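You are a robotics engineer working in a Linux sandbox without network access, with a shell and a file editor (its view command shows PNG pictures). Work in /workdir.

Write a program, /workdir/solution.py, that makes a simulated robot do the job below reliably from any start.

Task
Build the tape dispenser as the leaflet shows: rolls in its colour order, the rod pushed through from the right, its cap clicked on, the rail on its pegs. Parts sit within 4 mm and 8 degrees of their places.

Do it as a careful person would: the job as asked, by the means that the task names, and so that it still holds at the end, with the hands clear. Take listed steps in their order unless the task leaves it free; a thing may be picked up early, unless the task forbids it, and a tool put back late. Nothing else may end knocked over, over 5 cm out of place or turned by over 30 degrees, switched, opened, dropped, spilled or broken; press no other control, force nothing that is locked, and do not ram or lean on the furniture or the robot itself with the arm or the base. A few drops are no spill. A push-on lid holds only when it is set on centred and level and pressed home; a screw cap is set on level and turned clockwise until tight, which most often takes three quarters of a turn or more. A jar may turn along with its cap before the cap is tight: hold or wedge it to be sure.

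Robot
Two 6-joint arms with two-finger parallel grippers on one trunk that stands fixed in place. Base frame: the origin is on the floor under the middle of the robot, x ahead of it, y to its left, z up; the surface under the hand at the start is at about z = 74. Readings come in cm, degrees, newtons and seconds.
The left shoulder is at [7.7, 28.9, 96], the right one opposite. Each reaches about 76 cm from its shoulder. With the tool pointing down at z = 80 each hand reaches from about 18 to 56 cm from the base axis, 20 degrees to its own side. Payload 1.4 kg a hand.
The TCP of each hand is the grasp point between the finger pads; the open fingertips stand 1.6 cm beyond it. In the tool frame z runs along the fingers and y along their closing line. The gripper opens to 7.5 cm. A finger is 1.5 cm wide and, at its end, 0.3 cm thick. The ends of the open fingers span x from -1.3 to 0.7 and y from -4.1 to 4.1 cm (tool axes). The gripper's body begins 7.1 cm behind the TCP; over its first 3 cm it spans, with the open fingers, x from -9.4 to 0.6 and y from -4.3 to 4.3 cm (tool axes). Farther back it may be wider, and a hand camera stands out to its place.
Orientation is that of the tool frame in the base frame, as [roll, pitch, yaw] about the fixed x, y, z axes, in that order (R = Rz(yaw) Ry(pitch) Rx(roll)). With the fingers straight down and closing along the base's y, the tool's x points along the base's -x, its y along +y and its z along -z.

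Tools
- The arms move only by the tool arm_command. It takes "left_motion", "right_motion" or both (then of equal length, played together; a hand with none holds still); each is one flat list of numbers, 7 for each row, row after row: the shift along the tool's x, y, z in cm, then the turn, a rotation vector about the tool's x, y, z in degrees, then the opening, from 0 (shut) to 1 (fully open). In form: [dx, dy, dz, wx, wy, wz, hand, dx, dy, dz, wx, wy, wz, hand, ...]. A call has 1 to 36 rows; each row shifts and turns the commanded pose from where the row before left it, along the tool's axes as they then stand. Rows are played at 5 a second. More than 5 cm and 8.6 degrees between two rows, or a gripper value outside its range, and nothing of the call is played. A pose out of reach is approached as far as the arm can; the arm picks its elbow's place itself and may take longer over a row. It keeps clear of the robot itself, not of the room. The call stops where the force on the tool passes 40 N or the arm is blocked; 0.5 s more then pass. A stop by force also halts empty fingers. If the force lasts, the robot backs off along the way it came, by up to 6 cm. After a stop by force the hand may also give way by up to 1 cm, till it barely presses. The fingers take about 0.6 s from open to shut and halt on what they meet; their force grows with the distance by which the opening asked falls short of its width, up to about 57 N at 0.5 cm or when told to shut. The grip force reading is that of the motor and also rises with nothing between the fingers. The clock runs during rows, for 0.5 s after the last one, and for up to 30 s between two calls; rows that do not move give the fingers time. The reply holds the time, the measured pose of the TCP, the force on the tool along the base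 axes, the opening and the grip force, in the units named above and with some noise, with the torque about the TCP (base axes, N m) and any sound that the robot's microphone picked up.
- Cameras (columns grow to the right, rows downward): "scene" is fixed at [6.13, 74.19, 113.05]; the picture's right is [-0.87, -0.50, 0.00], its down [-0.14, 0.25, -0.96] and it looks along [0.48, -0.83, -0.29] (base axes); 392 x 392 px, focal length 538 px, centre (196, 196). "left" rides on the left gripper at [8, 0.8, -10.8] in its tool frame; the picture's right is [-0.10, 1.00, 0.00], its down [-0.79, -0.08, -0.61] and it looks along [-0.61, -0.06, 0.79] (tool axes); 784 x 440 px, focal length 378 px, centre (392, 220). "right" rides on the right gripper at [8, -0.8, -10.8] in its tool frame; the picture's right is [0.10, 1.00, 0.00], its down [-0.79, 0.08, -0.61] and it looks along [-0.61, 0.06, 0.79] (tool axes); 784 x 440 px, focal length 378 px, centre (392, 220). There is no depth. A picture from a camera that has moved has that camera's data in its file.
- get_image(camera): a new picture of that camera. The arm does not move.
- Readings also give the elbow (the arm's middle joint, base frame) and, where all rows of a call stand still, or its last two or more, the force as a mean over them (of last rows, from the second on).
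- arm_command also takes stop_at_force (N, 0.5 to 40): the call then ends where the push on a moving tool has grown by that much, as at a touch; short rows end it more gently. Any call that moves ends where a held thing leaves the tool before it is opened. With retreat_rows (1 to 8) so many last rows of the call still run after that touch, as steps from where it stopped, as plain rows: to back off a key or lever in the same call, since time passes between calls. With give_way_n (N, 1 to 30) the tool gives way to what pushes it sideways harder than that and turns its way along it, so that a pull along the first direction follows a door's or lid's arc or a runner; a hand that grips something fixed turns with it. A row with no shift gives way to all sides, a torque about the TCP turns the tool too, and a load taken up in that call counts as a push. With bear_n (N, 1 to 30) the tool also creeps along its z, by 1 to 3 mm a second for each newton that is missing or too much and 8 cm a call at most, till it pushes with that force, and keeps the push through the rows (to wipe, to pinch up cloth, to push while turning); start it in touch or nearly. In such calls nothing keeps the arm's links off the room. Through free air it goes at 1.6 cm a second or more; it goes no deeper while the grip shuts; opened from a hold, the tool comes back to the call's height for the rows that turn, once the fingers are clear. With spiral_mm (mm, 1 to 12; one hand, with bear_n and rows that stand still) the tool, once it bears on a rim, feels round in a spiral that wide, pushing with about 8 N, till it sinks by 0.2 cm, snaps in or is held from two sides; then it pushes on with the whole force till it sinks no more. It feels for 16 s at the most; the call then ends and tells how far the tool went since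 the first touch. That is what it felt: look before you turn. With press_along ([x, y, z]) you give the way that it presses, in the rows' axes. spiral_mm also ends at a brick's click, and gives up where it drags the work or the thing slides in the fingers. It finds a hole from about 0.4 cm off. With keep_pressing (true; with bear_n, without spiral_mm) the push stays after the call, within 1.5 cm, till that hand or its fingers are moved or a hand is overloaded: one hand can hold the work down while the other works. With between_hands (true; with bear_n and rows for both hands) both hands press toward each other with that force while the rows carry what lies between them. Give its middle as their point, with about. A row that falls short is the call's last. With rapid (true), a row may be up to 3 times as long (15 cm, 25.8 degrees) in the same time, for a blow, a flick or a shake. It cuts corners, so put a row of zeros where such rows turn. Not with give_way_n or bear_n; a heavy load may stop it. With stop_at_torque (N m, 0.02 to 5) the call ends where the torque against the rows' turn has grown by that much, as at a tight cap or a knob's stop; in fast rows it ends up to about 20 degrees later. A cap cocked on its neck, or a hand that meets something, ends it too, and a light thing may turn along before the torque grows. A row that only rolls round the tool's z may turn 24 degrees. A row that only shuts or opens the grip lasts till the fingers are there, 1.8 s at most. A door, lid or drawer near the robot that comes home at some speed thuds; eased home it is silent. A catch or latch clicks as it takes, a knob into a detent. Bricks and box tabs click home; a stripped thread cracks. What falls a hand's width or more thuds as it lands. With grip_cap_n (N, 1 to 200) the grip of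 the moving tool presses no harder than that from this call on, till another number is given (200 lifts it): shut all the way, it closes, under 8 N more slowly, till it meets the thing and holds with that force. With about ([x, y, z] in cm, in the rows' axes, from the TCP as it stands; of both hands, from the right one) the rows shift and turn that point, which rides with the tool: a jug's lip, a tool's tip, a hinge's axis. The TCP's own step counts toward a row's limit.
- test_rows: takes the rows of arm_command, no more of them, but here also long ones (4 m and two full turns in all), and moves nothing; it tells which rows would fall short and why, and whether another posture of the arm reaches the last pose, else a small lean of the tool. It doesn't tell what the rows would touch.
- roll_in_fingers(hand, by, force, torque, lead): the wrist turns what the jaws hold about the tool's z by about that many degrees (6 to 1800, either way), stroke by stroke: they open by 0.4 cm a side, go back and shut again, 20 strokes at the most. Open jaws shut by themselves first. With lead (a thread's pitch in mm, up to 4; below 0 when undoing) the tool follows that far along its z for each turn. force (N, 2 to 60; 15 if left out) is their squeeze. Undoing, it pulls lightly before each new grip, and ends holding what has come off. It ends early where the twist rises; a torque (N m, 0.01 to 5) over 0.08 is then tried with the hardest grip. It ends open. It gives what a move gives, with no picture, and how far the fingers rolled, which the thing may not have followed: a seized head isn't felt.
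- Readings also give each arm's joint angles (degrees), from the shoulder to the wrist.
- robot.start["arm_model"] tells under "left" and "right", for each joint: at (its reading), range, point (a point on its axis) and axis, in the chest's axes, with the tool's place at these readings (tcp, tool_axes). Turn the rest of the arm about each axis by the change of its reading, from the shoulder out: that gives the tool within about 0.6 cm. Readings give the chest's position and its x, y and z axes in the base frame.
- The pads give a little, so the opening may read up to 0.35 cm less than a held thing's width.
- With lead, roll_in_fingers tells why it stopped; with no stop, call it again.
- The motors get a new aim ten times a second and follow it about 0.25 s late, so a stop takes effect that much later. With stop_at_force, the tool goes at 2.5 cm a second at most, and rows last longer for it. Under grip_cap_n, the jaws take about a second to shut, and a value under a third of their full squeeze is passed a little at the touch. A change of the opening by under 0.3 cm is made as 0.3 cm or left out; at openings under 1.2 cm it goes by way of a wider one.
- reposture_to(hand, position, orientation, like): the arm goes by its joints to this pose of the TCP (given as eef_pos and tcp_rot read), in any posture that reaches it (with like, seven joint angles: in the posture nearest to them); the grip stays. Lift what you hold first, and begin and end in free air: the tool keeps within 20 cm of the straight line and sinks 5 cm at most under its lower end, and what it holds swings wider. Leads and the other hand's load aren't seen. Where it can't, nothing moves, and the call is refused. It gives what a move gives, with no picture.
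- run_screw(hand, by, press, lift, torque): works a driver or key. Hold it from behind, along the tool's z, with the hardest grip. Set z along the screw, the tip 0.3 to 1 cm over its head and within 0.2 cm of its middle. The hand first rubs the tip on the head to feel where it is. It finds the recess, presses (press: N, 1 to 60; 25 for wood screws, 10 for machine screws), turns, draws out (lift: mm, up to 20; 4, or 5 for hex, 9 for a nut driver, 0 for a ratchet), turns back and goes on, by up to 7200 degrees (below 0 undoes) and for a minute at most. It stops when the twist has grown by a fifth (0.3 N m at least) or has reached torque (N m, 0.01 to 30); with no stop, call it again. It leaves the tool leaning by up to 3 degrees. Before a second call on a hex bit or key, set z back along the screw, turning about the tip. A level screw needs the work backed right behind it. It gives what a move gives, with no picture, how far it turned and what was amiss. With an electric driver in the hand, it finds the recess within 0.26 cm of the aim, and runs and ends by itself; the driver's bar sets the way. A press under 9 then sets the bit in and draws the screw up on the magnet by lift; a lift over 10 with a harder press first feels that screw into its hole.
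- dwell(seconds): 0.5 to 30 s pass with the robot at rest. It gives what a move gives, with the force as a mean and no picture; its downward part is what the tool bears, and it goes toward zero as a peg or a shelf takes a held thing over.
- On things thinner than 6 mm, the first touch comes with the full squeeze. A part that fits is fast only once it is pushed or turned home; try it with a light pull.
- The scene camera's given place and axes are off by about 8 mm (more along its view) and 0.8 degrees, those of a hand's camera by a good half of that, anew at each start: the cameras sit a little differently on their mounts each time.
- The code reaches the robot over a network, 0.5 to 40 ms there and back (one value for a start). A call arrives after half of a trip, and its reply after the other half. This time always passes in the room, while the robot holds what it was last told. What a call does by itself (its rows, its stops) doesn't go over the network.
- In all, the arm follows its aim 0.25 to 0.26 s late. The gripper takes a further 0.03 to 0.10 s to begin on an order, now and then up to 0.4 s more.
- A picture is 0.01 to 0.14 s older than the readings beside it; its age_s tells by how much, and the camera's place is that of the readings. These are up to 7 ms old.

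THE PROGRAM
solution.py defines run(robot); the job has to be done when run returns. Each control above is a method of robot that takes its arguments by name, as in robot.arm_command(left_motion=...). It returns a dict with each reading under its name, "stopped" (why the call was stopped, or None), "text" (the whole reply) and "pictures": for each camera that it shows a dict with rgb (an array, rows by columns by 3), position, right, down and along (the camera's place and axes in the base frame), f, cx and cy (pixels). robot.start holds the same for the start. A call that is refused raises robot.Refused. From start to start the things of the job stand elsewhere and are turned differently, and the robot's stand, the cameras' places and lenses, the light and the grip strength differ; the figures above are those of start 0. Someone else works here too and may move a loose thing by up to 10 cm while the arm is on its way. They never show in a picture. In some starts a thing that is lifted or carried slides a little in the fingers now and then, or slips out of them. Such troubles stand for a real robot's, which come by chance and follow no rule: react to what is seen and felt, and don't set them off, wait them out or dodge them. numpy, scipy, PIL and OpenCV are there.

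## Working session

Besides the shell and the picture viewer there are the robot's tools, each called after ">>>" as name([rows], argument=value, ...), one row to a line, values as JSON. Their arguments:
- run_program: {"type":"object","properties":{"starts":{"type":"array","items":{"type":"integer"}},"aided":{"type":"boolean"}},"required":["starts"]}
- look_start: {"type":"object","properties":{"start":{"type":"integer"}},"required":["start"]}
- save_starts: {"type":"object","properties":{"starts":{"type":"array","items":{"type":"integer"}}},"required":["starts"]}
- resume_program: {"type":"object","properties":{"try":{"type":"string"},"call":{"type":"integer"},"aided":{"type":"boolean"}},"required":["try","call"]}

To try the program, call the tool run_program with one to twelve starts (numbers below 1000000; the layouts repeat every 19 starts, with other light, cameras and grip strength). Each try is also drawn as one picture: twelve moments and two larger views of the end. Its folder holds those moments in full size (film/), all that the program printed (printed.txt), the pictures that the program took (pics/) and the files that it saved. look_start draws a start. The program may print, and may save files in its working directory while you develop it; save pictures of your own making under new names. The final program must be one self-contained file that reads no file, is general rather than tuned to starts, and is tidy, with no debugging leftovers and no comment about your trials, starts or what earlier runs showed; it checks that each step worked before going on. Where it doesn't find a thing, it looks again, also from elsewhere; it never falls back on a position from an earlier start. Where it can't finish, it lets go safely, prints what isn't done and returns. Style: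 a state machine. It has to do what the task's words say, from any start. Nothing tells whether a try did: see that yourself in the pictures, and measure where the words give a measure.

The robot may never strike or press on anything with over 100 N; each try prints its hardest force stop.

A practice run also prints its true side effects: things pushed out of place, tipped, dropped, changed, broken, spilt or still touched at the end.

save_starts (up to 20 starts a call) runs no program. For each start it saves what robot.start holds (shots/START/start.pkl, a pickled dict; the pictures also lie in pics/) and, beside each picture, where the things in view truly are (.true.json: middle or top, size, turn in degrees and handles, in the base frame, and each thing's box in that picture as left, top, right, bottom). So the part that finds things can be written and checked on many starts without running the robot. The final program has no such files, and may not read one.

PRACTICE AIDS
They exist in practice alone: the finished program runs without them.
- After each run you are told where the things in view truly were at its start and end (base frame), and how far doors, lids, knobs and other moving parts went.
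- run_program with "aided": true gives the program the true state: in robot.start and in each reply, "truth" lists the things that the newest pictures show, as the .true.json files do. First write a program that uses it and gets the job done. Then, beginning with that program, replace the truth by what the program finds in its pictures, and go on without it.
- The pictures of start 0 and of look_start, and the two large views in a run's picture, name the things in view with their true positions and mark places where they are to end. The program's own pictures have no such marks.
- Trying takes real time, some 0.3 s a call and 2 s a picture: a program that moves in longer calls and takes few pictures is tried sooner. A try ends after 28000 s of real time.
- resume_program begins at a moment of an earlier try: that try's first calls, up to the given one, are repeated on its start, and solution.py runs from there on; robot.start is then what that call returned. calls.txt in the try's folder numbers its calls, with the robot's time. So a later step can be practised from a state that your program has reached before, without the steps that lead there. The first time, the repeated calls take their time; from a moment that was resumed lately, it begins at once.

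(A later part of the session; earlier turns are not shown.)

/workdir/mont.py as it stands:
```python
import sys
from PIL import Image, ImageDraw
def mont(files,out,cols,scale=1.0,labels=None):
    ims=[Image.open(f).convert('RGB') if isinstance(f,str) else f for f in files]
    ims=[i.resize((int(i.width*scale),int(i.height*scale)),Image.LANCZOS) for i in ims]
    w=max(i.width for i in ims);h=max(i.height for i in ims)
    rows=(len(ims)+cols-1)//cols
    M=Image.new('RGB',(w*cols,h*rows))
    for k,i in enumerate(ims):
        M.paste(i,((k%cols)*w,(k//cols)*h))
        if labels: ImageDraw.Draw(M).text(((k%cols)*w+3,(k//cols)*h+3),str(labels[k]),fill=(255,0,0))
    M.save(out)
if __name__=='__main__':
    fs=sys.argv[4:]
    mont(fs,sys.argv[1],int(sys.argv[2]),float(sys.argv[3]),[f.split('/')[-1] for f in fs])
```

View /workdir/v/hands.png

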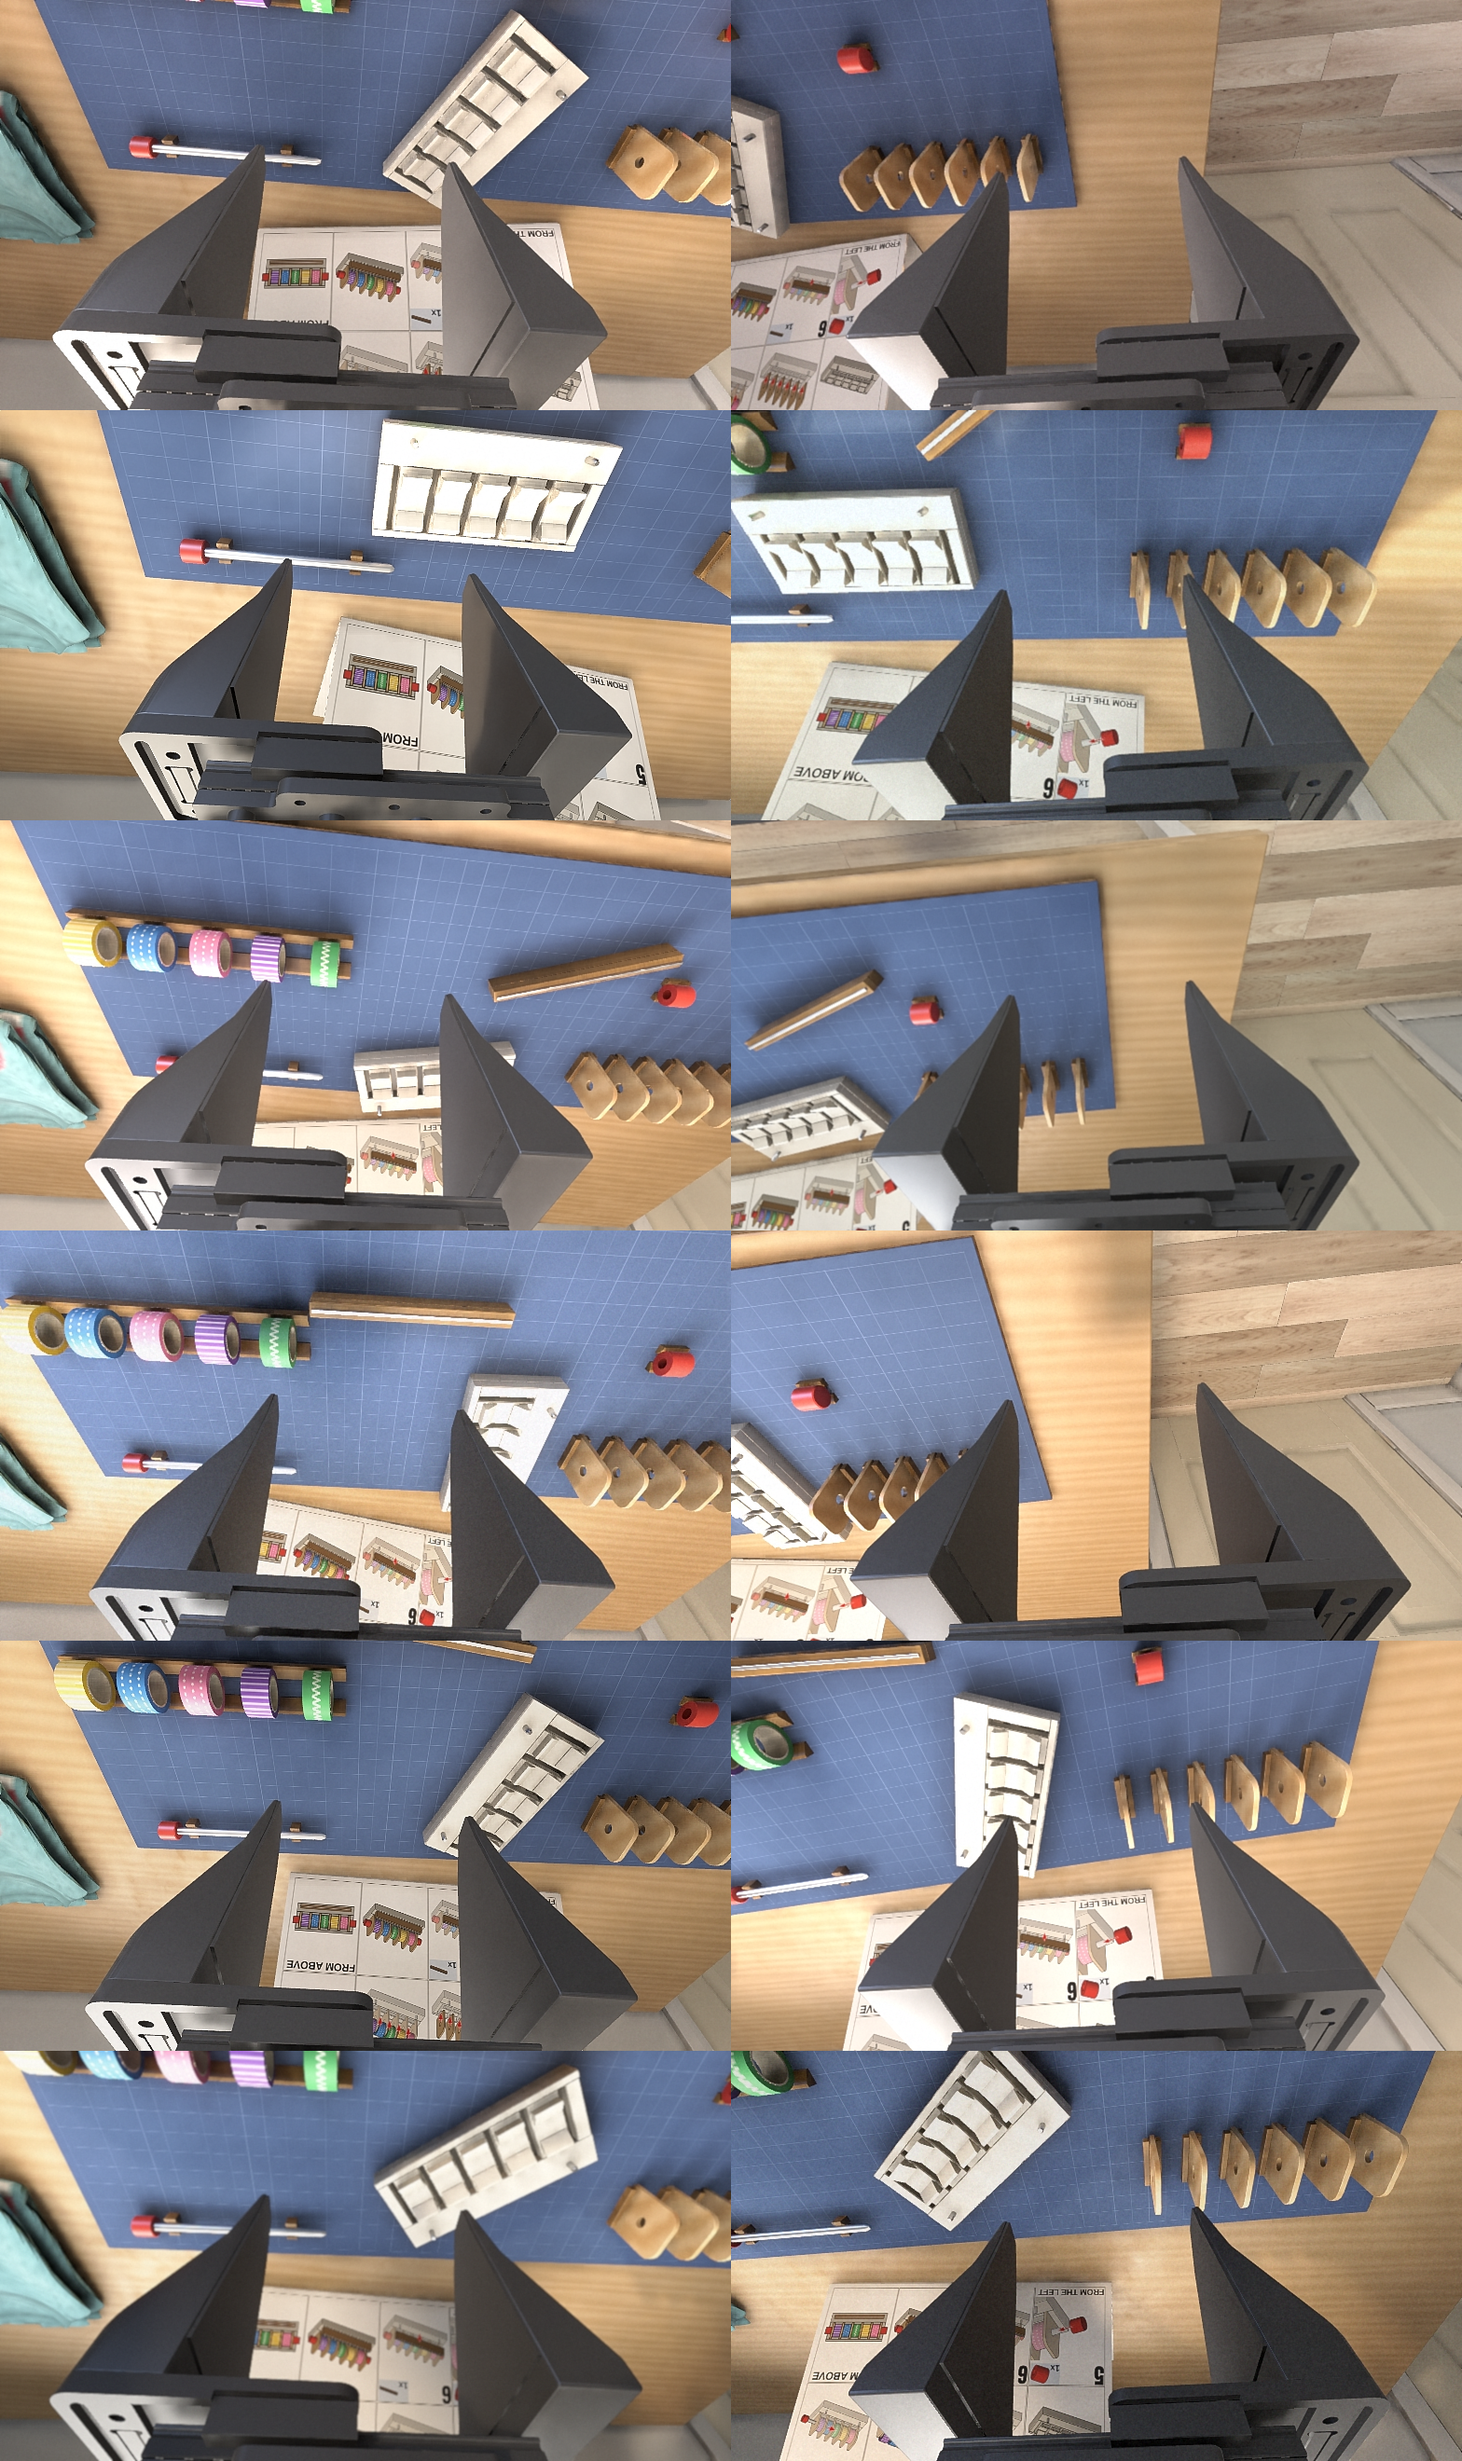

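```bash
cd /workdir; cat > lib0.py <<'E'
import numpy as np, pickle, time
from scipy.spatial.transform import Rotation as Rot
np.set_printoptions(precision=2,suppress=True,linewidth=160)
def rpy(a): return Rot.from_euler('xyz',a,degrees=True).as_matrix()
def Rz(a): return Rot.from_euler('z',a,degrees=True).as_matrix()
def Ry(a): return Rot.from_euler('y',a,degrees=True).as_matrix()
def Rx(a): return Rot.from_euler('x',a,degrees=True).as_matrix()
DOWN=np.diag([-1.,1,-1])
class Arm:
    def __init__(s,robot,name):
        s.robot=robot;s.name=name;s.upd(robot.start);s.cp=s.p.copy();s.cR=s.R.copy();s.op=robot.start[name+'_gripper_width']/7.5
    def upd(s,r):
        s.r=r;s.p=np.array(r[s.name+'_eef_pos']);s.R=rpy(r[s.name+'_tcp_rot'])
    def rows(s,p,R,op,step=2.5,ang=6,n=None):
        p=np.array(p,float)
        d=p-s.cp;w=Rot.from_matrix(s.cR.T@R).as_rotvec()
        if n is None: n=int(max(1,np.ceil(np.linalg.norm(d)/step),np.ceil(np.degrees(np.linalg.norm(w))/ang)))
        out=[];Rc=s.cR.copy();dR=Rot.from_rotvec(w/n).as_matrix()
        for i in range(n):
            out.append(list(Rc.T@d/n)+list(np.degrees(w/n))+[op]);Rc=Rc@dR
        s.cp=p;s.cR=R;s.op=op
        return out
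    def go(s,p,R=None,op=None,step=2.5,ang=6,still=0,**kw):
        R=s.cR if R is None else R;op=s.op if op is None else op
        rows=s.rows(p,R,op,step,ang)+[[0]*6+[op]]*still
        for i in range(0,len(rows),36):
            r=s.robot.arm_command(**{s.name+'_motion':[float(x) for q in rows[i:i+36] for x in q]},**kw)
        s.upd(r)
        print(s.name,'cmd',s.cp,'err',s.p-s.cp,np.degrees(Rot.from_matrix(s.R@s.cR.T).as_rotvec()),'F',r[s.name+'_wrist_force'],'w',r[s.name+'_gripper_width'],r['stopped'],list(r.get('pictures',{})))
        return r
E
cat > e1.py <<'E'
def run(robot):
    L=Arm(robot,'left');R=Arm(robot,'right')
    print(robot.start.get('truth'))
    log=[]
    def pic(c):
        r=robot.get_image(camera=c);log.append(r);return r
    r=R.go([30,-25,100],DOWN)
    print(r['text']);print(r.keys())
    r=L.go([40,6,100],Ry(-45)@DOWN)
    r=pic('left');print(r['text']);print(r.keys())
    L.go([52,10,103],Ry(-55)@DOWN);pic('left')
    L.go([52,-2,103],Ry(-55)@DOWN);pic('left')
    L.go([52,10,95],Ry(-55)@DOWN);pic('left')
    L.go([52,-2,95],Ry(-55)@DOWN);pic('left')
    L.go([48,1.6,90],DOWN);pic('left')
    L.go([52,1.6,84],DOWN);pic('left')
    L.go([52,1.6,90],Ry(25)@DOWN);pic('left')
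    L.go([50,24,90],DOWN);pic('left')
    L.go([40,10,86],DOWN);pic('left')
    R.go([40,-30,86],DOWN);pic('right')
    R.go([54,-31,86],DOWN);pic('right')
    pickle.dump(log,open('log.pkl','wb'))
E
cat lib0.py e1.py > solution.py
```

```text
(no output)
```

>>> run_program(starts=[0], aided=true)

```text
start 0: the program ran to its end; ended at 22 s after 25 calls; force stops 0; side effects: none; picture: runs/003_start0/film.png
truly, at the start (base frame, cm): dispenser base middle [50.5, 1.6, 76.8], turned -95.0 degrees; divider middle [48.8, 33.8, 78.5], turned -89.0 degrees; divider middle [48.9, 29.8, 78.5], turned -89.0 degrees; divider middle [48.9, 25.8, 78.5], turned -89.0 degrees; divider middle [49.0, 21.8, 78.5], turned -89.0 degrees; divider middle [49.0, 17.8, 78.5], turned -89.0 degrees; divider middle [49.0, 13.8, 78.5], turned -89.0 degrees; washi tape middle [36.0, -32.1, 77.2], turned -176.0 degrees; washi tape middle [36.1, -43.3, 77.2], turned -176.0 degrees; washi tape middle [35.9, -20.9, 77.2], turned -176.0 degrees; washi tape middle [36.0, -37.7, 77.2], turned -176.0 degrees; washi tape middle [35.9, -26.5, 77.2], turned -176.0 degrees; dispenser rod middle [54.0, -31.4, 76.2], turned -96.0 degrees; front rail middle [37.8, 2.1, 76.3], turned 106.0 degrees; end cap middle [36.0, 17.6, 76.2], turned -89.0 degrees; blue project board middle [41.2, -4.8, 75.1], turned -89.0 degrees
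truly, at the end (base frame, cm): dispenser base middle [50.5, 1.6, 76.8], turned -95.0 degrees; divider middle [48.8, 33.8, 78.5], turned -89.0 degrees; divider middle [48.9, 29.8, 78.5], turned -89.0 degrees; divider middle [48.9, 25.8, 78.5], turned -89.0 degrees; divider middle [49.0, 21.8, 78.5], turned -89.0 degrees; divider middle [49.0, 17.8, 78.5], turned -89.0 degrees; divider middle [49.0, 13.8, 78.5], turned -89.0 degrees; washi tape middle [36.0, -32.1, 77.2], turned -176.0 degrees; washi tape middle [36.1, -43.3, 77.2], turned -176.0 degrees; washi tape middle [35.9, -20.9, 77.2], turned -176.0 degrees; washi tape middle [36.0, -37.7, 77.2], turned -176.0 degrees; washi tape middle [35.9, -26.5, 77.2], turned -176.0 degrees; dispenser rod middle [54.0, -31.4, 76.2], turned -96.0 degrees; front rail middle [37.8, 2.1, 76.3], turned 106.0 degrees; end cap middle [36.0, 17.6, 76.2], turned -89.0 degrees; blue project board middle [41.2, -4.8, 75.1], turned -89.0 degrees
 None []
time: 1.4
left_eef_pos: [31.32, 11.22, 97.53]
left_tcp_rot: [-179.4, -0.1, 179.7]
left_wrist_force: [0.2, -0.6, 0.5]
left_ft_torque: [0.0, 0.01, -0.01]
left_gripper_width: 7.5
left_grip_force: 0.0
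left_joint angles: [32.0, 17.3, 0.0, 85.7, 76.8, 89.4, 31.8]
left_elbow: [14.29, 24.8, 121.21]
right_eef_pos: [30.15, -24.84, 99.95]
right_tcp_rot: [-179.8, -0.4, 179.8]
right_wrist_force: [3.1, 0.7, 2.2]
right_ft_torque: [0.02, 0.06, -0.08]
right_gripper_width: 7.5
right_grip_force: 0.0
right_joint angles: [10.3, 4.4, 0.0, 95.7, 80.4, 90.1, 10.5]
right_elbow: [9.88, -29.29, 122.31]
right joints allow a turn about the tool's z of: [110.0, -130.0]
chest position: [0.01, 0.02, 95.98]
chest axes: [[1.0, 0.0, 0.0], [0.0, 1.0, 0.0], [0.0, 0.0, 1.0]]
dict_keys(['stopped', 'text', 'time', 'left_eef_pos', 'left_tcp_rot', 'left_wrist_force', 'left_ft_torque', 'left_gripper_width', 'left_grip_force', 'left_joint angles', 'left_elbow', 'right_eef_pos', 'right_tcp_rot', 'right_wrist_force', 'right_ft_torque', 'right_gripper_width', 'right_grip_force', 'right_joint angles', 'right_elbow', "right joints allow a turn about the tool's z of", 'chest position', 'chest axes', 'truth', 'pictures'])
left cmd [ 40.   6. 100.] err [ 0.08 -0.03 -0.31] [-0.07  0.8   0.23] F [2.6, -1.8, 1.4] w 7.5 None []
taken
dict_keys(['stopped', 'text', 'taken', 'truth', 'pictures'])
left cmd [ 52.  10. 103.] err [-0.59  0.06 -0.21] [0.11 0.3  0.36] F [-7.3, 2.5, -3.3] w 7.5 None []
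left cmd [ 52.  -2. 103.] err [-0.14  0.27  0.21] [-0.4  -0.1  -0.27] F [-8.4, 8.6, -4.8] w 7.5 None []
left cmd [52. 10. 95.] err [ 0.01 -0.21 -0.29] [0.29 0.6  0.41] F [4.3, -3.4, 1.4] w 7.5 None []
left cmd [52. -2. 95.] err [0.01 0.13 0.32] [-0.34 -0.1  -0.29] F [-7.1, 8.3, -2.4] w 7.5 None []
left cmd [48.   1.6 90. ] err [ 1.11 -1.18  2.2 ] [ -0.05 -18.7   -0.3 ] F [-2.2, 1.6, -0.9] w 7.5 None []
left cmd [52.   1.6 84. ] err [-2.78 -1.15  7.86] [  0.07 -18.5   -0.18] F [-3.5, 1.5, -0.1] w 7.5 None []
left cmd [52.   1.6 90. ] err [-2.95 -1.02  1.16] [  0.57 -42.6   -0.43] F [1.9, -2.5, -0.2] w 7.5 None []
left cmd [50. 24. 90.] err [-2.34 -1.09 -0.23] [  0.32 -41.7    0.2 ] F [5.9, -2.7, -0.6] w 7.5 None []
left cmd [40. 10. 86.] err [ 2.46 -0.67 -5.56] [  0.02 -41.8   -0.15] F [-3.8, 3.7, 1.8] w 7.5 None []
right cmd [ 40. -30.  86.] err [-0.54  0.16  0.17] [-0.2  0.2 -0.3] F [-5.8, 1.0, 0.3] w 7.5 None []
right cmd [ 54. -31.  86.] err [-1.05  0.36  0.06] [-0.3  0.4 -0.3] F [-4.5, 0.7, 0.2] w 7.5 None []
```

```bash
cd /workdir; ls runs/003_start0 runs/003_start0/pics; cat runs/003_start0/calls.txt | cut -c1-200; python3 mont.py v/a.png 2 1 $(ls runs/003_start0/pics/*.png | grep -v 000_ | head -6)
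```

```text
runs/003_start0:
calls.txt
film
film.png
log.pkl
pics
printed.txt
solution.py

runs/003_start0/pics:
000_left.json
000_left.png
000_right.json
000_right.png
000_scene.json
000_scene.png
003_left.json
003_left.png
006_left.json
006_left.png
008_left.json
008_left.png
010_left.json
010_left.png
012_left.json
012_left.png
015_left.json
015_left.png
017_left.json
017_left.png
019_left.json
019_left.png
021_left.json
021_left.png
024_left.json
024_left.png
026_right.json
026_right.png
028_right.json
028_right.png
1 1.4 s arm_command
2 3.5 s arm_command
3 3.5 s get_image
4 5.2 s arm_command
5 5.2 s get_image
6 6.7 s arm_command
7 6.8 s get_image
8 8.5 s arm_command
9 8.5 s get_image
10 10.0 s arm_command
11 10.0 s get_image
12 12.2 s arm_command
13 12.2 s get_image
14 12.9 s arm_command
15 12.9 s get_image
16 13.6 s arm_command
17 13.6 s get_image
18 16.0 s arm_command
19 16.0 s get_image
20 18.1 s arm_command
21 18.1 s get_image
22 20.2 s arm_command
23 20.2 s get_image
24 22.0 s arm_command
25 22.0 s get_image
```

View /workdir/v/a.png

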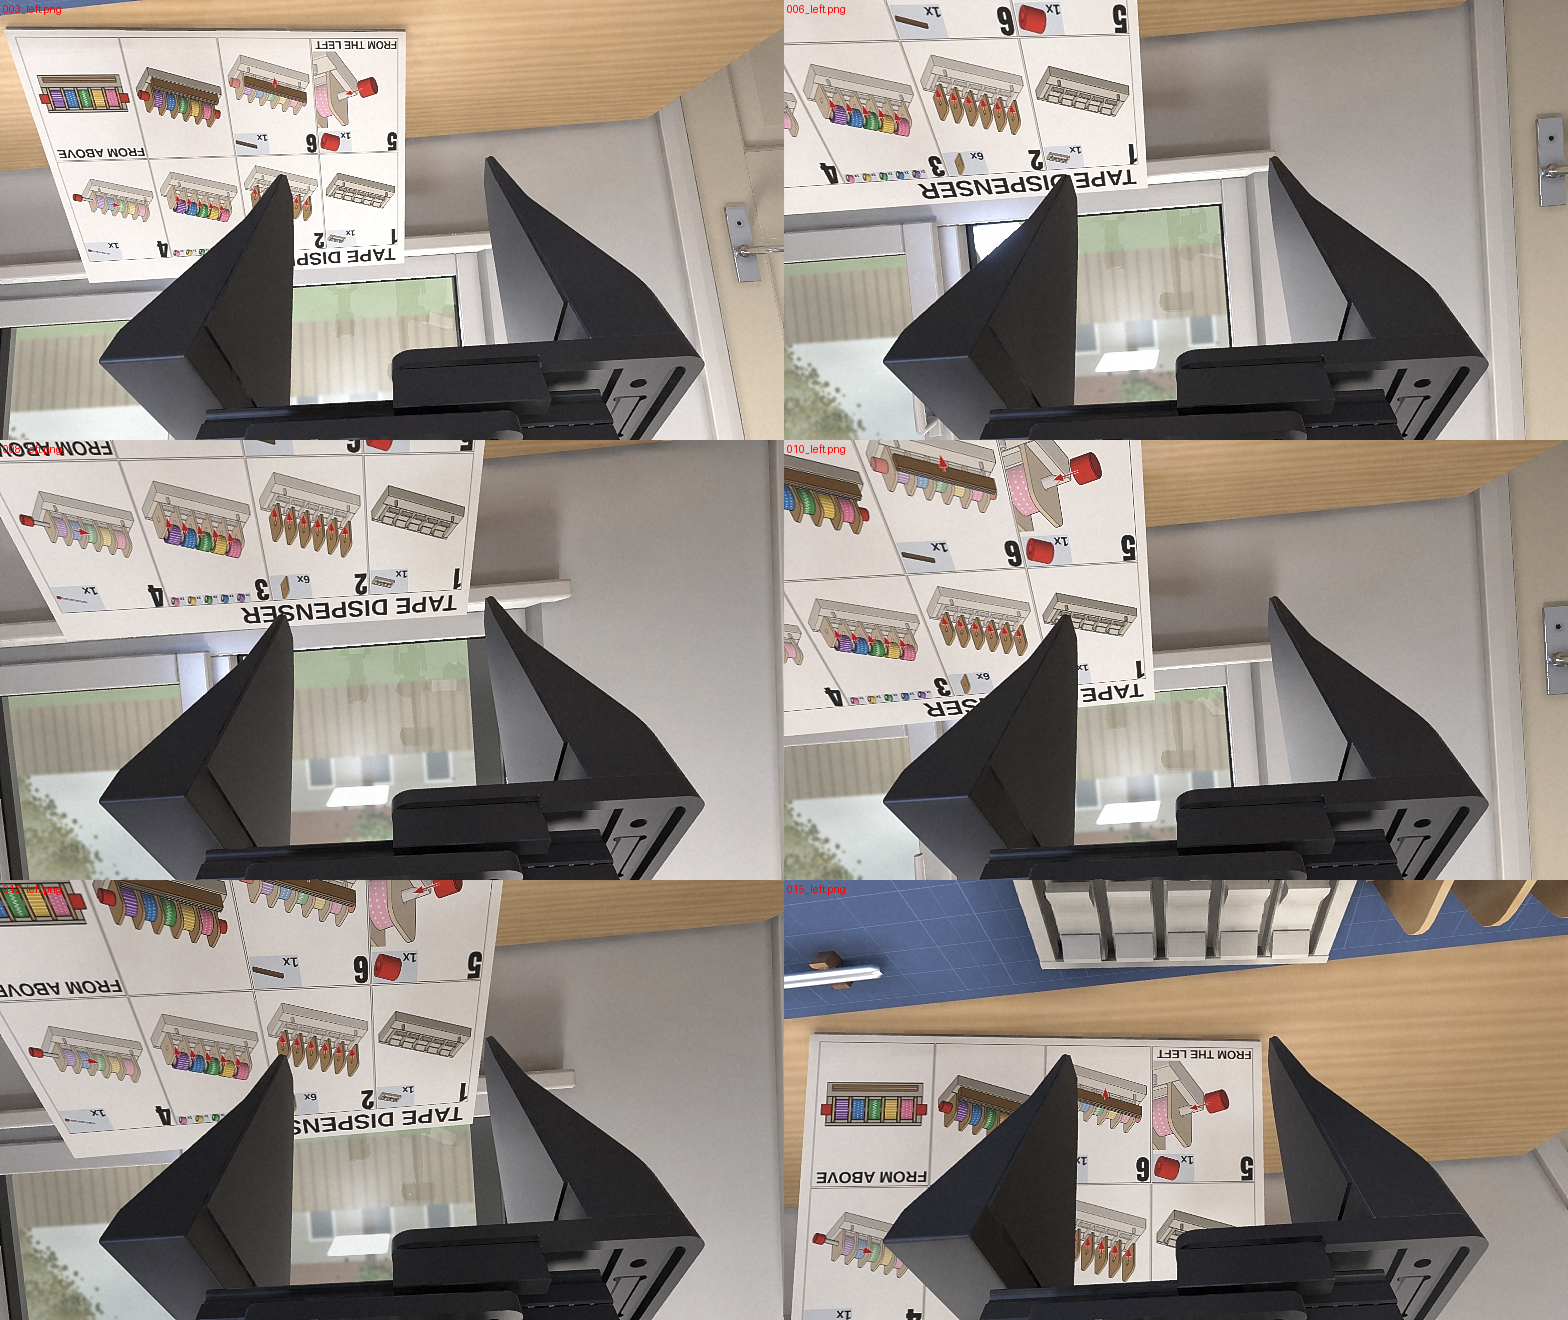

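```bash
cd /workdir; python3 - <<'E'
from PIL import Image
from mont import mont
p='runs/003_start0/pics/'
a=Image.open(p+'008_left.png').crop((0,0,490,200)).rotate(180).resize((1470,600),Image.LANCZOS)
b=Image.open(p+'015_left.png').crop((20,150,510,350)).rotate(180).resize((1470,600),Image.LANCZOS)
c=Image.open(p+'003_left.png').crop((0,20,490,220)).rotate(180).resize((1470,600),Image.LANCZOS)
mont([a,b,c],'v/a.png',1)
E
python3 mont.py v/b.png 2 1 $(ls runs/003_start0/pics/*.png | grep -v 000_ | tail -6)
```

```text
(no output)
```

View /workdir/v/a.png

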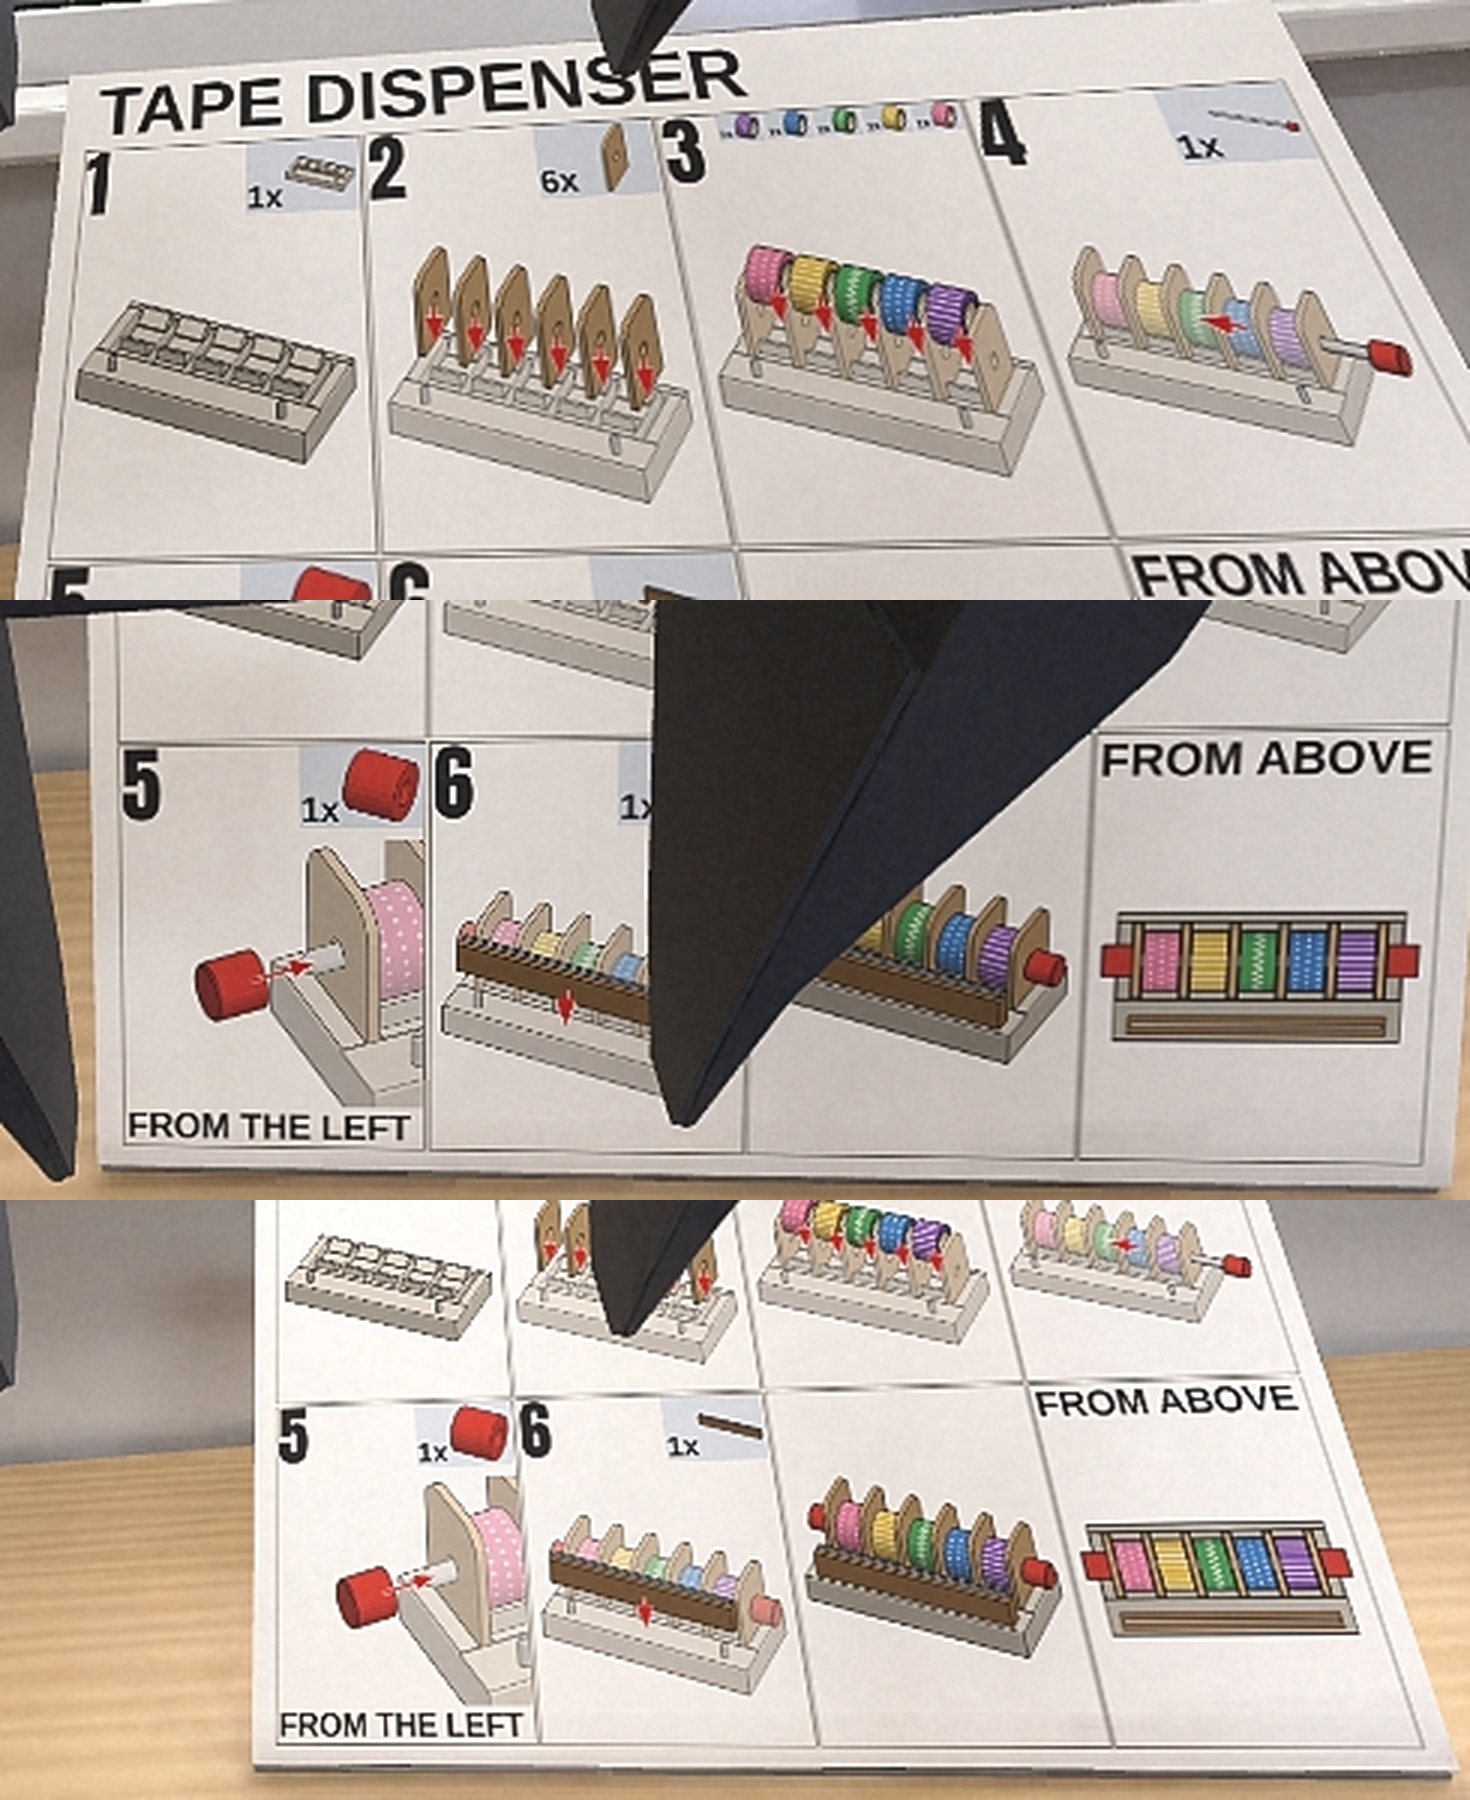

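View /workdir/v/b.png

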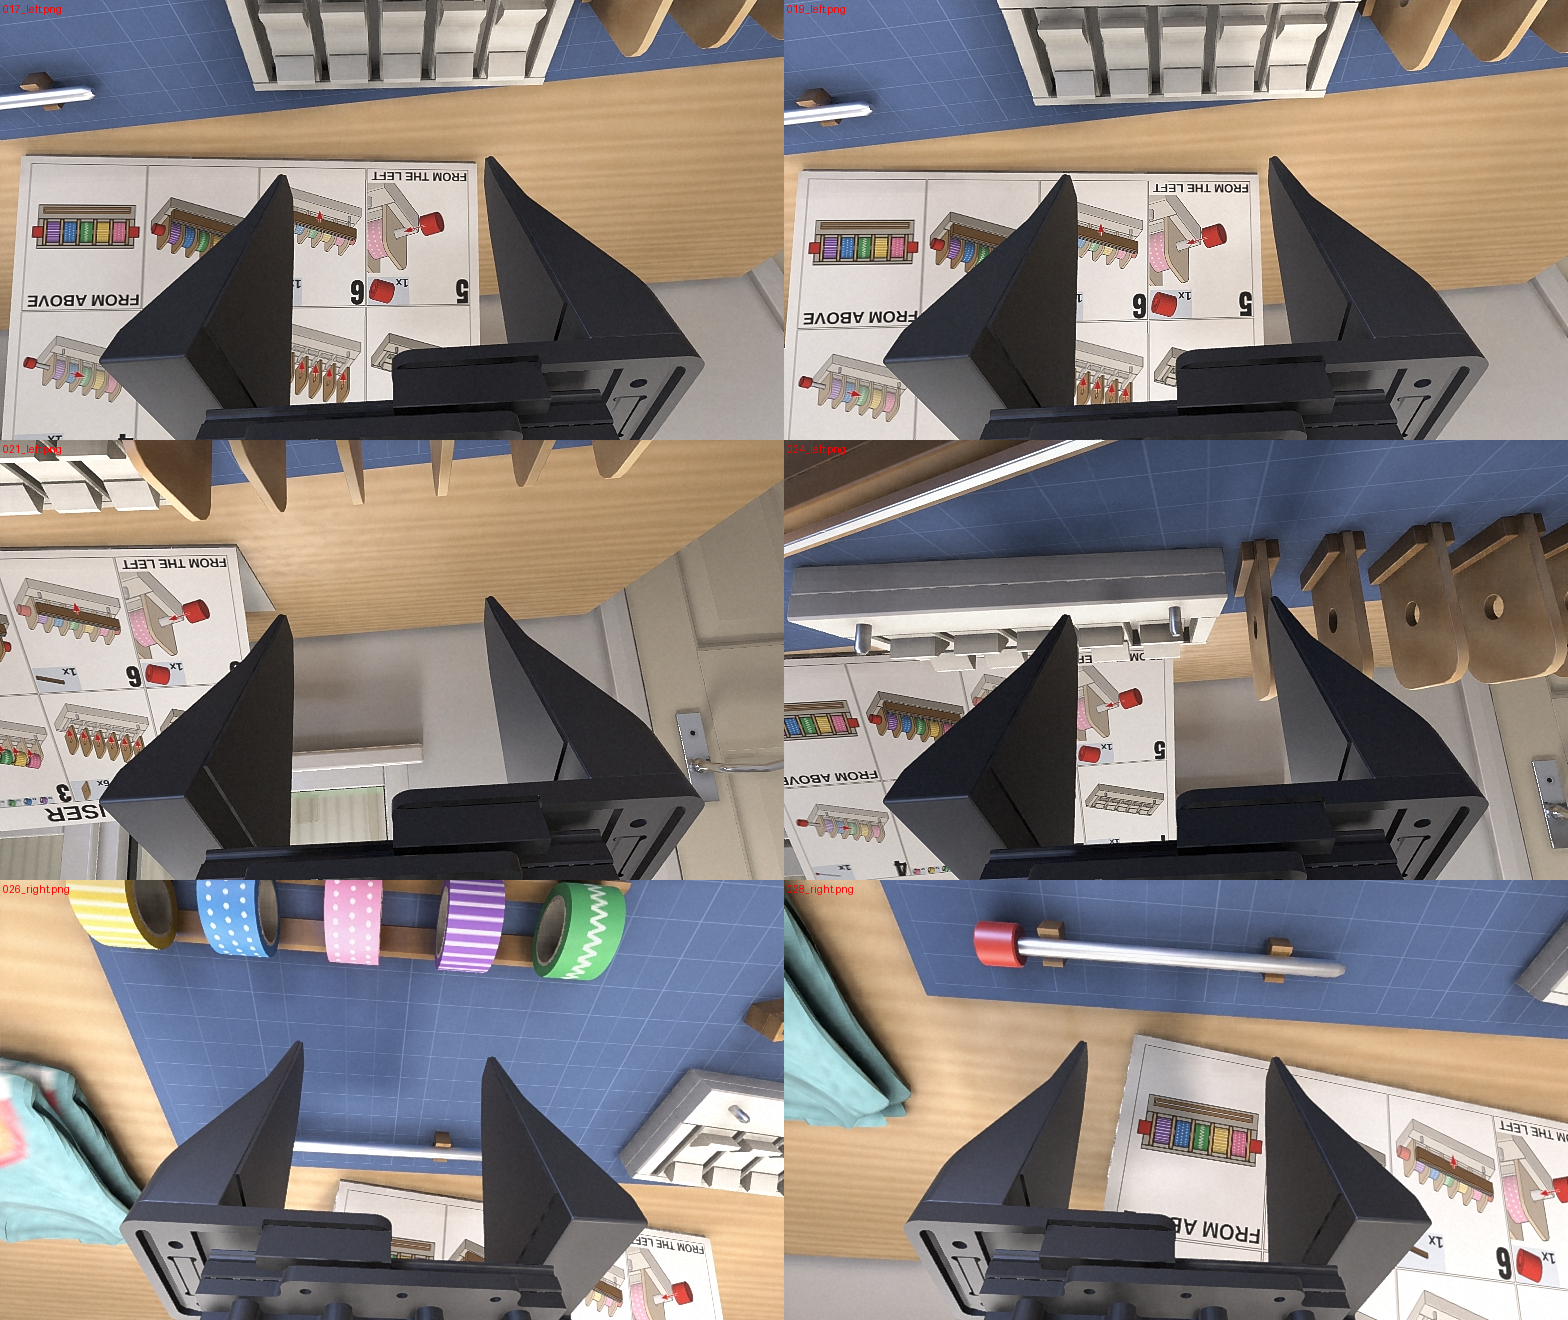

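View /workdir/runs/003_start0/film.png

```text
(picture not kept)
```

```bash
cd /workdir; cat > kin.py <<'E'
import numpy as np
from scipy.spatial.transform import Rotation as Rot
J=[0,1,3,4,5,6]
def expm(w):
    t=np.linalg.norm(w)
    if t<1e-12: return np.eye(3)
    k=w/t;K=np.array([[0,-k[2],k[1]],[k[2],0,-k[0]],[-k[1],k[0],0]])
    return np.eye(3)+np.sin(t)*K+(1-np.cos(t))*K@K
def logm(R): return Rot.from_matrix(R).as_rotvec()
class Kin:
    def __init__(s,start,hand):
        m=start['arm_model'][hand];c=np.array([0,0,96.])
        s.at=np.array(m['at'])[J];s.rng=np.array(m['range'])[J]
        s.pt=np.array(m['point'])[J]+c;s.ax=np.array(m['axis'])[J];s.ax/=np.linalg.norm(s.ax,axis=1)[:,None]
        s.tcp=np.array(m['tcp'])+c
        u,_,v=np.linalg.svd(np.array(m['tool_axes']).T);s.R0=u@v
    def fk(s,q,full=False):
        R=np.eye(3);t=np.zeros(3);P=[];A=[]
        for i in range(6):
            P.append(R@s.pt[i]+t);A.append(R@s.ax[i])
            Q=expm(s.ax[i]*np.radians(q[i]-s.at[i]))
            t=R@(s.pt[i]-Q@s.pt[i])+t;R=R@Q
        p=R@s.tcp+t
        if full: return p,R@s.R0,np.array(P),np.array(A)
        return p,R@s.R0
    def jac(s,q):
        p,R,P,A=s.fk(q,True)
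        return np.vstack([np.cross(A,p-P).T,A.T]),p,R
    def ik(s,p,R,q=None,it=40):
        q=np.array(s.at if q is None else q,float)
        for k in range(it):
            Jm,pc,Rc=s.jac(q)
            e=np.r_[p-pc,20*logm(R@Rc.T)]
            if np.linalg.norm(e)<1e-3: break
            Jm[3:]*=20
            d=np.degrees(np.linalg.solve(Jm.T@Jm+0.5*np.eye(6),Jm.T@e))
            d*=min(1,25/max(abs(d).max(),1e-9))
            q=np.clip(q+d,s.rng[:,0],s.rng[:,1])
        return q,np.linalg.norm(e)
E
python3 - <<'E'
import pickle
from lib0 import *
from kin import *
st=pickle.load(open('shots/0/start.pkl','rb'))
for h,sg in (('left',1),):
    K=Kin(st,h)
    print(K.fk(K.at))
    for q in ([0,0,90,0,90,0],[0,0,90,88,90,0],[0,45,2,0,90,0],[0,45,175,0,90,0]):
        print(q,K.fk(np.array(q,float),True)[0],K.fk(np.array(q,float),True)[2])
    for yaw in (0,90,-90):
      for z in (80,90):
        print('yaw',yaw,'z',z)
        for x in range(56,14,-4):
            row=''
            for y in range(56,-21,-4):
                q,e=K.ik(np.array([x,y,z]),Rz(yaw)@DOWN)
                row+=('%4d'%q[2] if e<0.05 else '   .')
            print(x,row)
        print('  ',''.join('%4d'%y for y in range(56,-21,-4)))
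E
```

```text
(array([31.33, 11.21, 97.53]), array([[-1.  ,  0.  , -0.  ],
       [ 0.  ,  1.  , -0.01],
       [ 0.  , -0.01, -1.  ]]))
[0, 0, 90, 0, 90, 0] [ 56.53  30.   124.  ] [[  6.    30.    91.91]
 [  7.99  30.    96.  ]
 [  8.    30.   122.4 ]
 [ 32.5   30.   128.4 ]
 [ 39.9   30.   132.34]
 [ 43.43  30.   128.39]]
[0, 0, 90, 88, 90, 0] [ 28.94  30.   104.24] [[  6.    30.    91.91]
 [  7.99  30.    96.  ]
 [  8.    30.   122.4 ]
 [ 32.5   30.   128.4 ]
 [ 36.7   30.   121.14]
 [ 32.88  30.   117.48]]
[0, 45, 2, 0, 90, 0] [ 61.07  30.   148.93] [[  6.    30.    91.91]
 [  7.99  30.    96.  ]
 [ 26.67  30.   114.67]
 [ 40.5   30.   135.77]
 [ 43.22  30.   143.7 ]
 [ 48.5   30.   143.22]]
[0, 45, 175, 0, 90, 0] [-3.31 30.   76.47] [[  6.    30.    91.91]
 [  7.99  30.    96.  ]
 [ 26.67  30.   114.67]
 [ 15.51  30.    92.04]
 [ 13.77  30.    83.84]
 [  8.48  30.    83.67]]
yaw 0 z 80
56    .   .   .   .   .   .   .   .   .   .   .   .   .   .   .   .   .   .   .   .
52    .   .   .  32  42  47  49  49  47  42  32   .   .   .   .   .   .   .   .   .
48    .  42  54  61  66  70  71  71  70  66  61  54  42   .   .   .   .   .   .   .
44   54  65  73  79  83  86  87  87  86  83  79  73  65  54  36   .   .   .   .   .
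40   72  80  87  93  97  99 101 101  99  97  93  87  80  72  60  43   .   .   .   .
36   85  93  99 105 109 111 113 113 111 109 105 100  93  85  75  62  43   .   .   .
32   96 104 110 115 119 122 123 123 122 119 115 110 104  96  86  75  60  37   .   .
28  105 113 119 125 129 132 133 133 132 129 125 119 113 105  96  85  72  55  13   .
24  113 121 128 134 138 141 143 143 141 138 134 128 121 113 104  93  81  66  44   .
20  120 128 135 141 146 150 152 152 150 146 141 135 128 120 110 100  88  74  55   .
16  125 134 142 148 154 158 160 160 158 154 148 142 134 125 116 105  94  80  63  35
     56  52  48  44  40  36  32  28  24  20  16  12   8   4   0  -4  -8 -12 -16 -20
yaw 0 z 90
56    .   .   .   .   .   .   .   .   .   .   .   .   .   .   .   .   .   .   .   .
52    .   .   .   .   .   .   .   .   .   .   .   .   .   .   .   .   .   .   .   .
48    .   .   .  43  51  55  57  57  55  51  44   .   .   .   .   .   .   .   .   .
44   31  49  59  66  71  74  75  75  74  71  66  59  49  31   .   .   .   .   .   .
40   57  68  75  81  85  88  89  89  88  85  81  75  68  57  41   .   .   .   .   .
36   72  81  88  93  97 100 101 101 100  97  93  88  81  72  61  44   .   .   .   .
32   84  92  99 104 108 111 112 112 111 108 104  99  92  84  74  61  42   .   .   .
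28   94 102 108 113 117 120 121 121 120 117 113 108 102  94  84  73  58  32   .   .
24  102 109 116 121 125 128 129 129 128 125 121 116 109 102  93  82  68  50   .   .
20  108 116 123 128 132 135 137 137 135 132 128 123 116 108  99  89  76  60  33   .
16  114 122 128 134 138 141 143 143 141 138 134 128 122 114 105  94  82  67  46   .
     56  52  48  44  40  36  32  28  24  20  16  12   8   4   0  -4  -8 -12 -16 -20
yaw 90 z 80
56    .   .   .   .  35  44  49  52  52  50  46  38  13   .   .   .   .   .   .   .
52    .  13  44  55  63  68  71  73  73  72  69  64  57  46   .   .   .   .   .   .
48   37  55  66  74  80  84  87  89  89  88  85  81  75  68   .   .   .   .   .   .
44   60  72  81  88  94  98 100 102 102 101  98  94  89   .   .   .   .   .   .   .
40   75  85  93 100 105 109 112 114 114 113 110 106 101   .   .   .   .   .   .   .
36   86  96 104 110 116 120 123 124 124 123 121 117   .   .   .   .   .   .   .   .
32   96 105 113 120 125 130 133 134 134 133 130 126   .   .   .   .   .   .   .   .
28  104 113 121 128 134 139 142 144 144 142 139   .   .   .   .   .   .   .   .   .
24  110 119 128 135 142 147 150 152 153 151 148   .   .   .   .   .   .   .   .   .
20  115 125 134 141 148 154 158 160 161 159   .   .   .   .   .   .   .   .   .   .
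16  119 129 138 146 154 160 165 168 168   .   .   .   .   .   .   .   .   .   .   .
     56  52  48  44  40  36  32  28  24  20  16  12   8   4   0  -4  -8 -12 -16 -20
yaw 90 z 90
56    .   .   .   .   .   .   .   .   .   .   .   .   .   .   .   .   .   .   .   .
52    .   .   .  33  46  53  57  59  59  57  54  47  36   .   .   .   .   .   .   .
48    .  32  50  60  67  72  75  77  77  75  73  68  61  52   .   .   .   .   .   .
44   42  58  68  76  82  86  89  91  91  89  87  83  77   .   .   .   .   .   .   .
40   61  73  82  89  94  98 101 102 102 101  99  95  90   .   .   .   .   .   .   .
36   74  84  93  99 105 109 111 113 113 112 109 105   .   .   .   .   .   .   .   .
32   84  94 102 108 114 118 120 122 122 121 118 115   .   .   .   .   .   .   .   .
28   92 102 109 116 122 126 129 130 130 129 126   .   .   .   .   .   .   .   .   .
24   99 108 116 123 128 133 136 137 138 136 133   .   .   .   .   .   .   .   .   .
20  104 113 121 128 134 139 142 143 144 142   .   .   .   .   .   .   .   .   .   .
16  108 117 125 132 138 143 146 148 148   .   .   .   .   .   .   .   .   .   .   .
     56  52  48  44  40  36  32  28  24  20  16  12   8   4   0  -4  -8 -12 -16 -20
yaw -90 z 80
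56    .  13  38  46  50  52  52  49  44  35   .   .   .   .   .   .   .   .   .   .
52   46  57  64  69  72  73  73  71  68  63  55  44  13   .   .   .   .   .   .   .
48   68  75  81  85  87  89  89  87  84  80  74  66  55  37   .   .   .   .   .   .
44    .  89  94  98 101 102 102 100  98  94  88  81  72  60  43   .   .   .   .   .
40    . 101 106 110 113 114 114 112 109 105 100  93  85  75  62  43   .   .   .   .
36    .   . 117 121 123 124 124 123 120 116 110 104  96  86  75  60  36   .   .   .
32    .   . 126 130 133 134 134 133 130 125 120 113 105  96  85  72  54   .   .   .
28    .   .   . 139 142 144 144 142 139 134 128 121 113 104  93  80  65  42   .   .
24    .   .   . 148 151 153 152 150 147 142 135 128 119 110  99  87  73  54   .   .
20    .   .   .   . 159 161 160 158 154 148 141 134 125 115 105  93  79  61  32   .
16    .   .   .   .   . 168 168 165 160 154 146 138 129 119 109  97  83  66  42   .
     56  52  48  44  40  36  32  28  24  20  16  12   8   4   0  -4  -8 -12 -16 -20
yaw -90 z 90
56    .   .   .   .   .   .   .   .   .   .   .   .   .   .   .   .   .   .   .   .
52    .  36  47  53  57  59  59  57  52  45  33   .   .   .   .   .   .   .   .   .
48   52  61  68  73  75  77  77  75  72  67  60  50  32   .   .   .   .   .   .   .
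44    .  77  83  87  89  91  91  89  86  82  76  68  58  42   .   .   .   .   .   .
40    .  90  95  99 101 102 102 101  98  94  89  82  73  61  44   .   .   .   .   .
36    .   . 105 109 112 113 113 111 109 105  99  93  84  74  61  41   .   .   .   .
32    .   . 115 118 121 122 122 120 118 114 108 102  94  84  72  57  31   .   .   .
28    .   .   . 126 129 130 130 129 126 122 116 109 102  92  81  68  49   .   .   .
24    .   .   . 133 136 138 137 136 133 128 123 116 108  99  88  75  59   .   .   .
20    .   .   .   . 142 144 143 142 139 134 128 121 113 104  93  81  66  43   .   .
16    .   .   .   .   . 148 148 146 143 138 132 125 117 108  97  85  71  51   .   .
     56  52  48  44  40  36  32  28  24  20  16  12   8   4   0  -4  -8 -12 -16 -20
```

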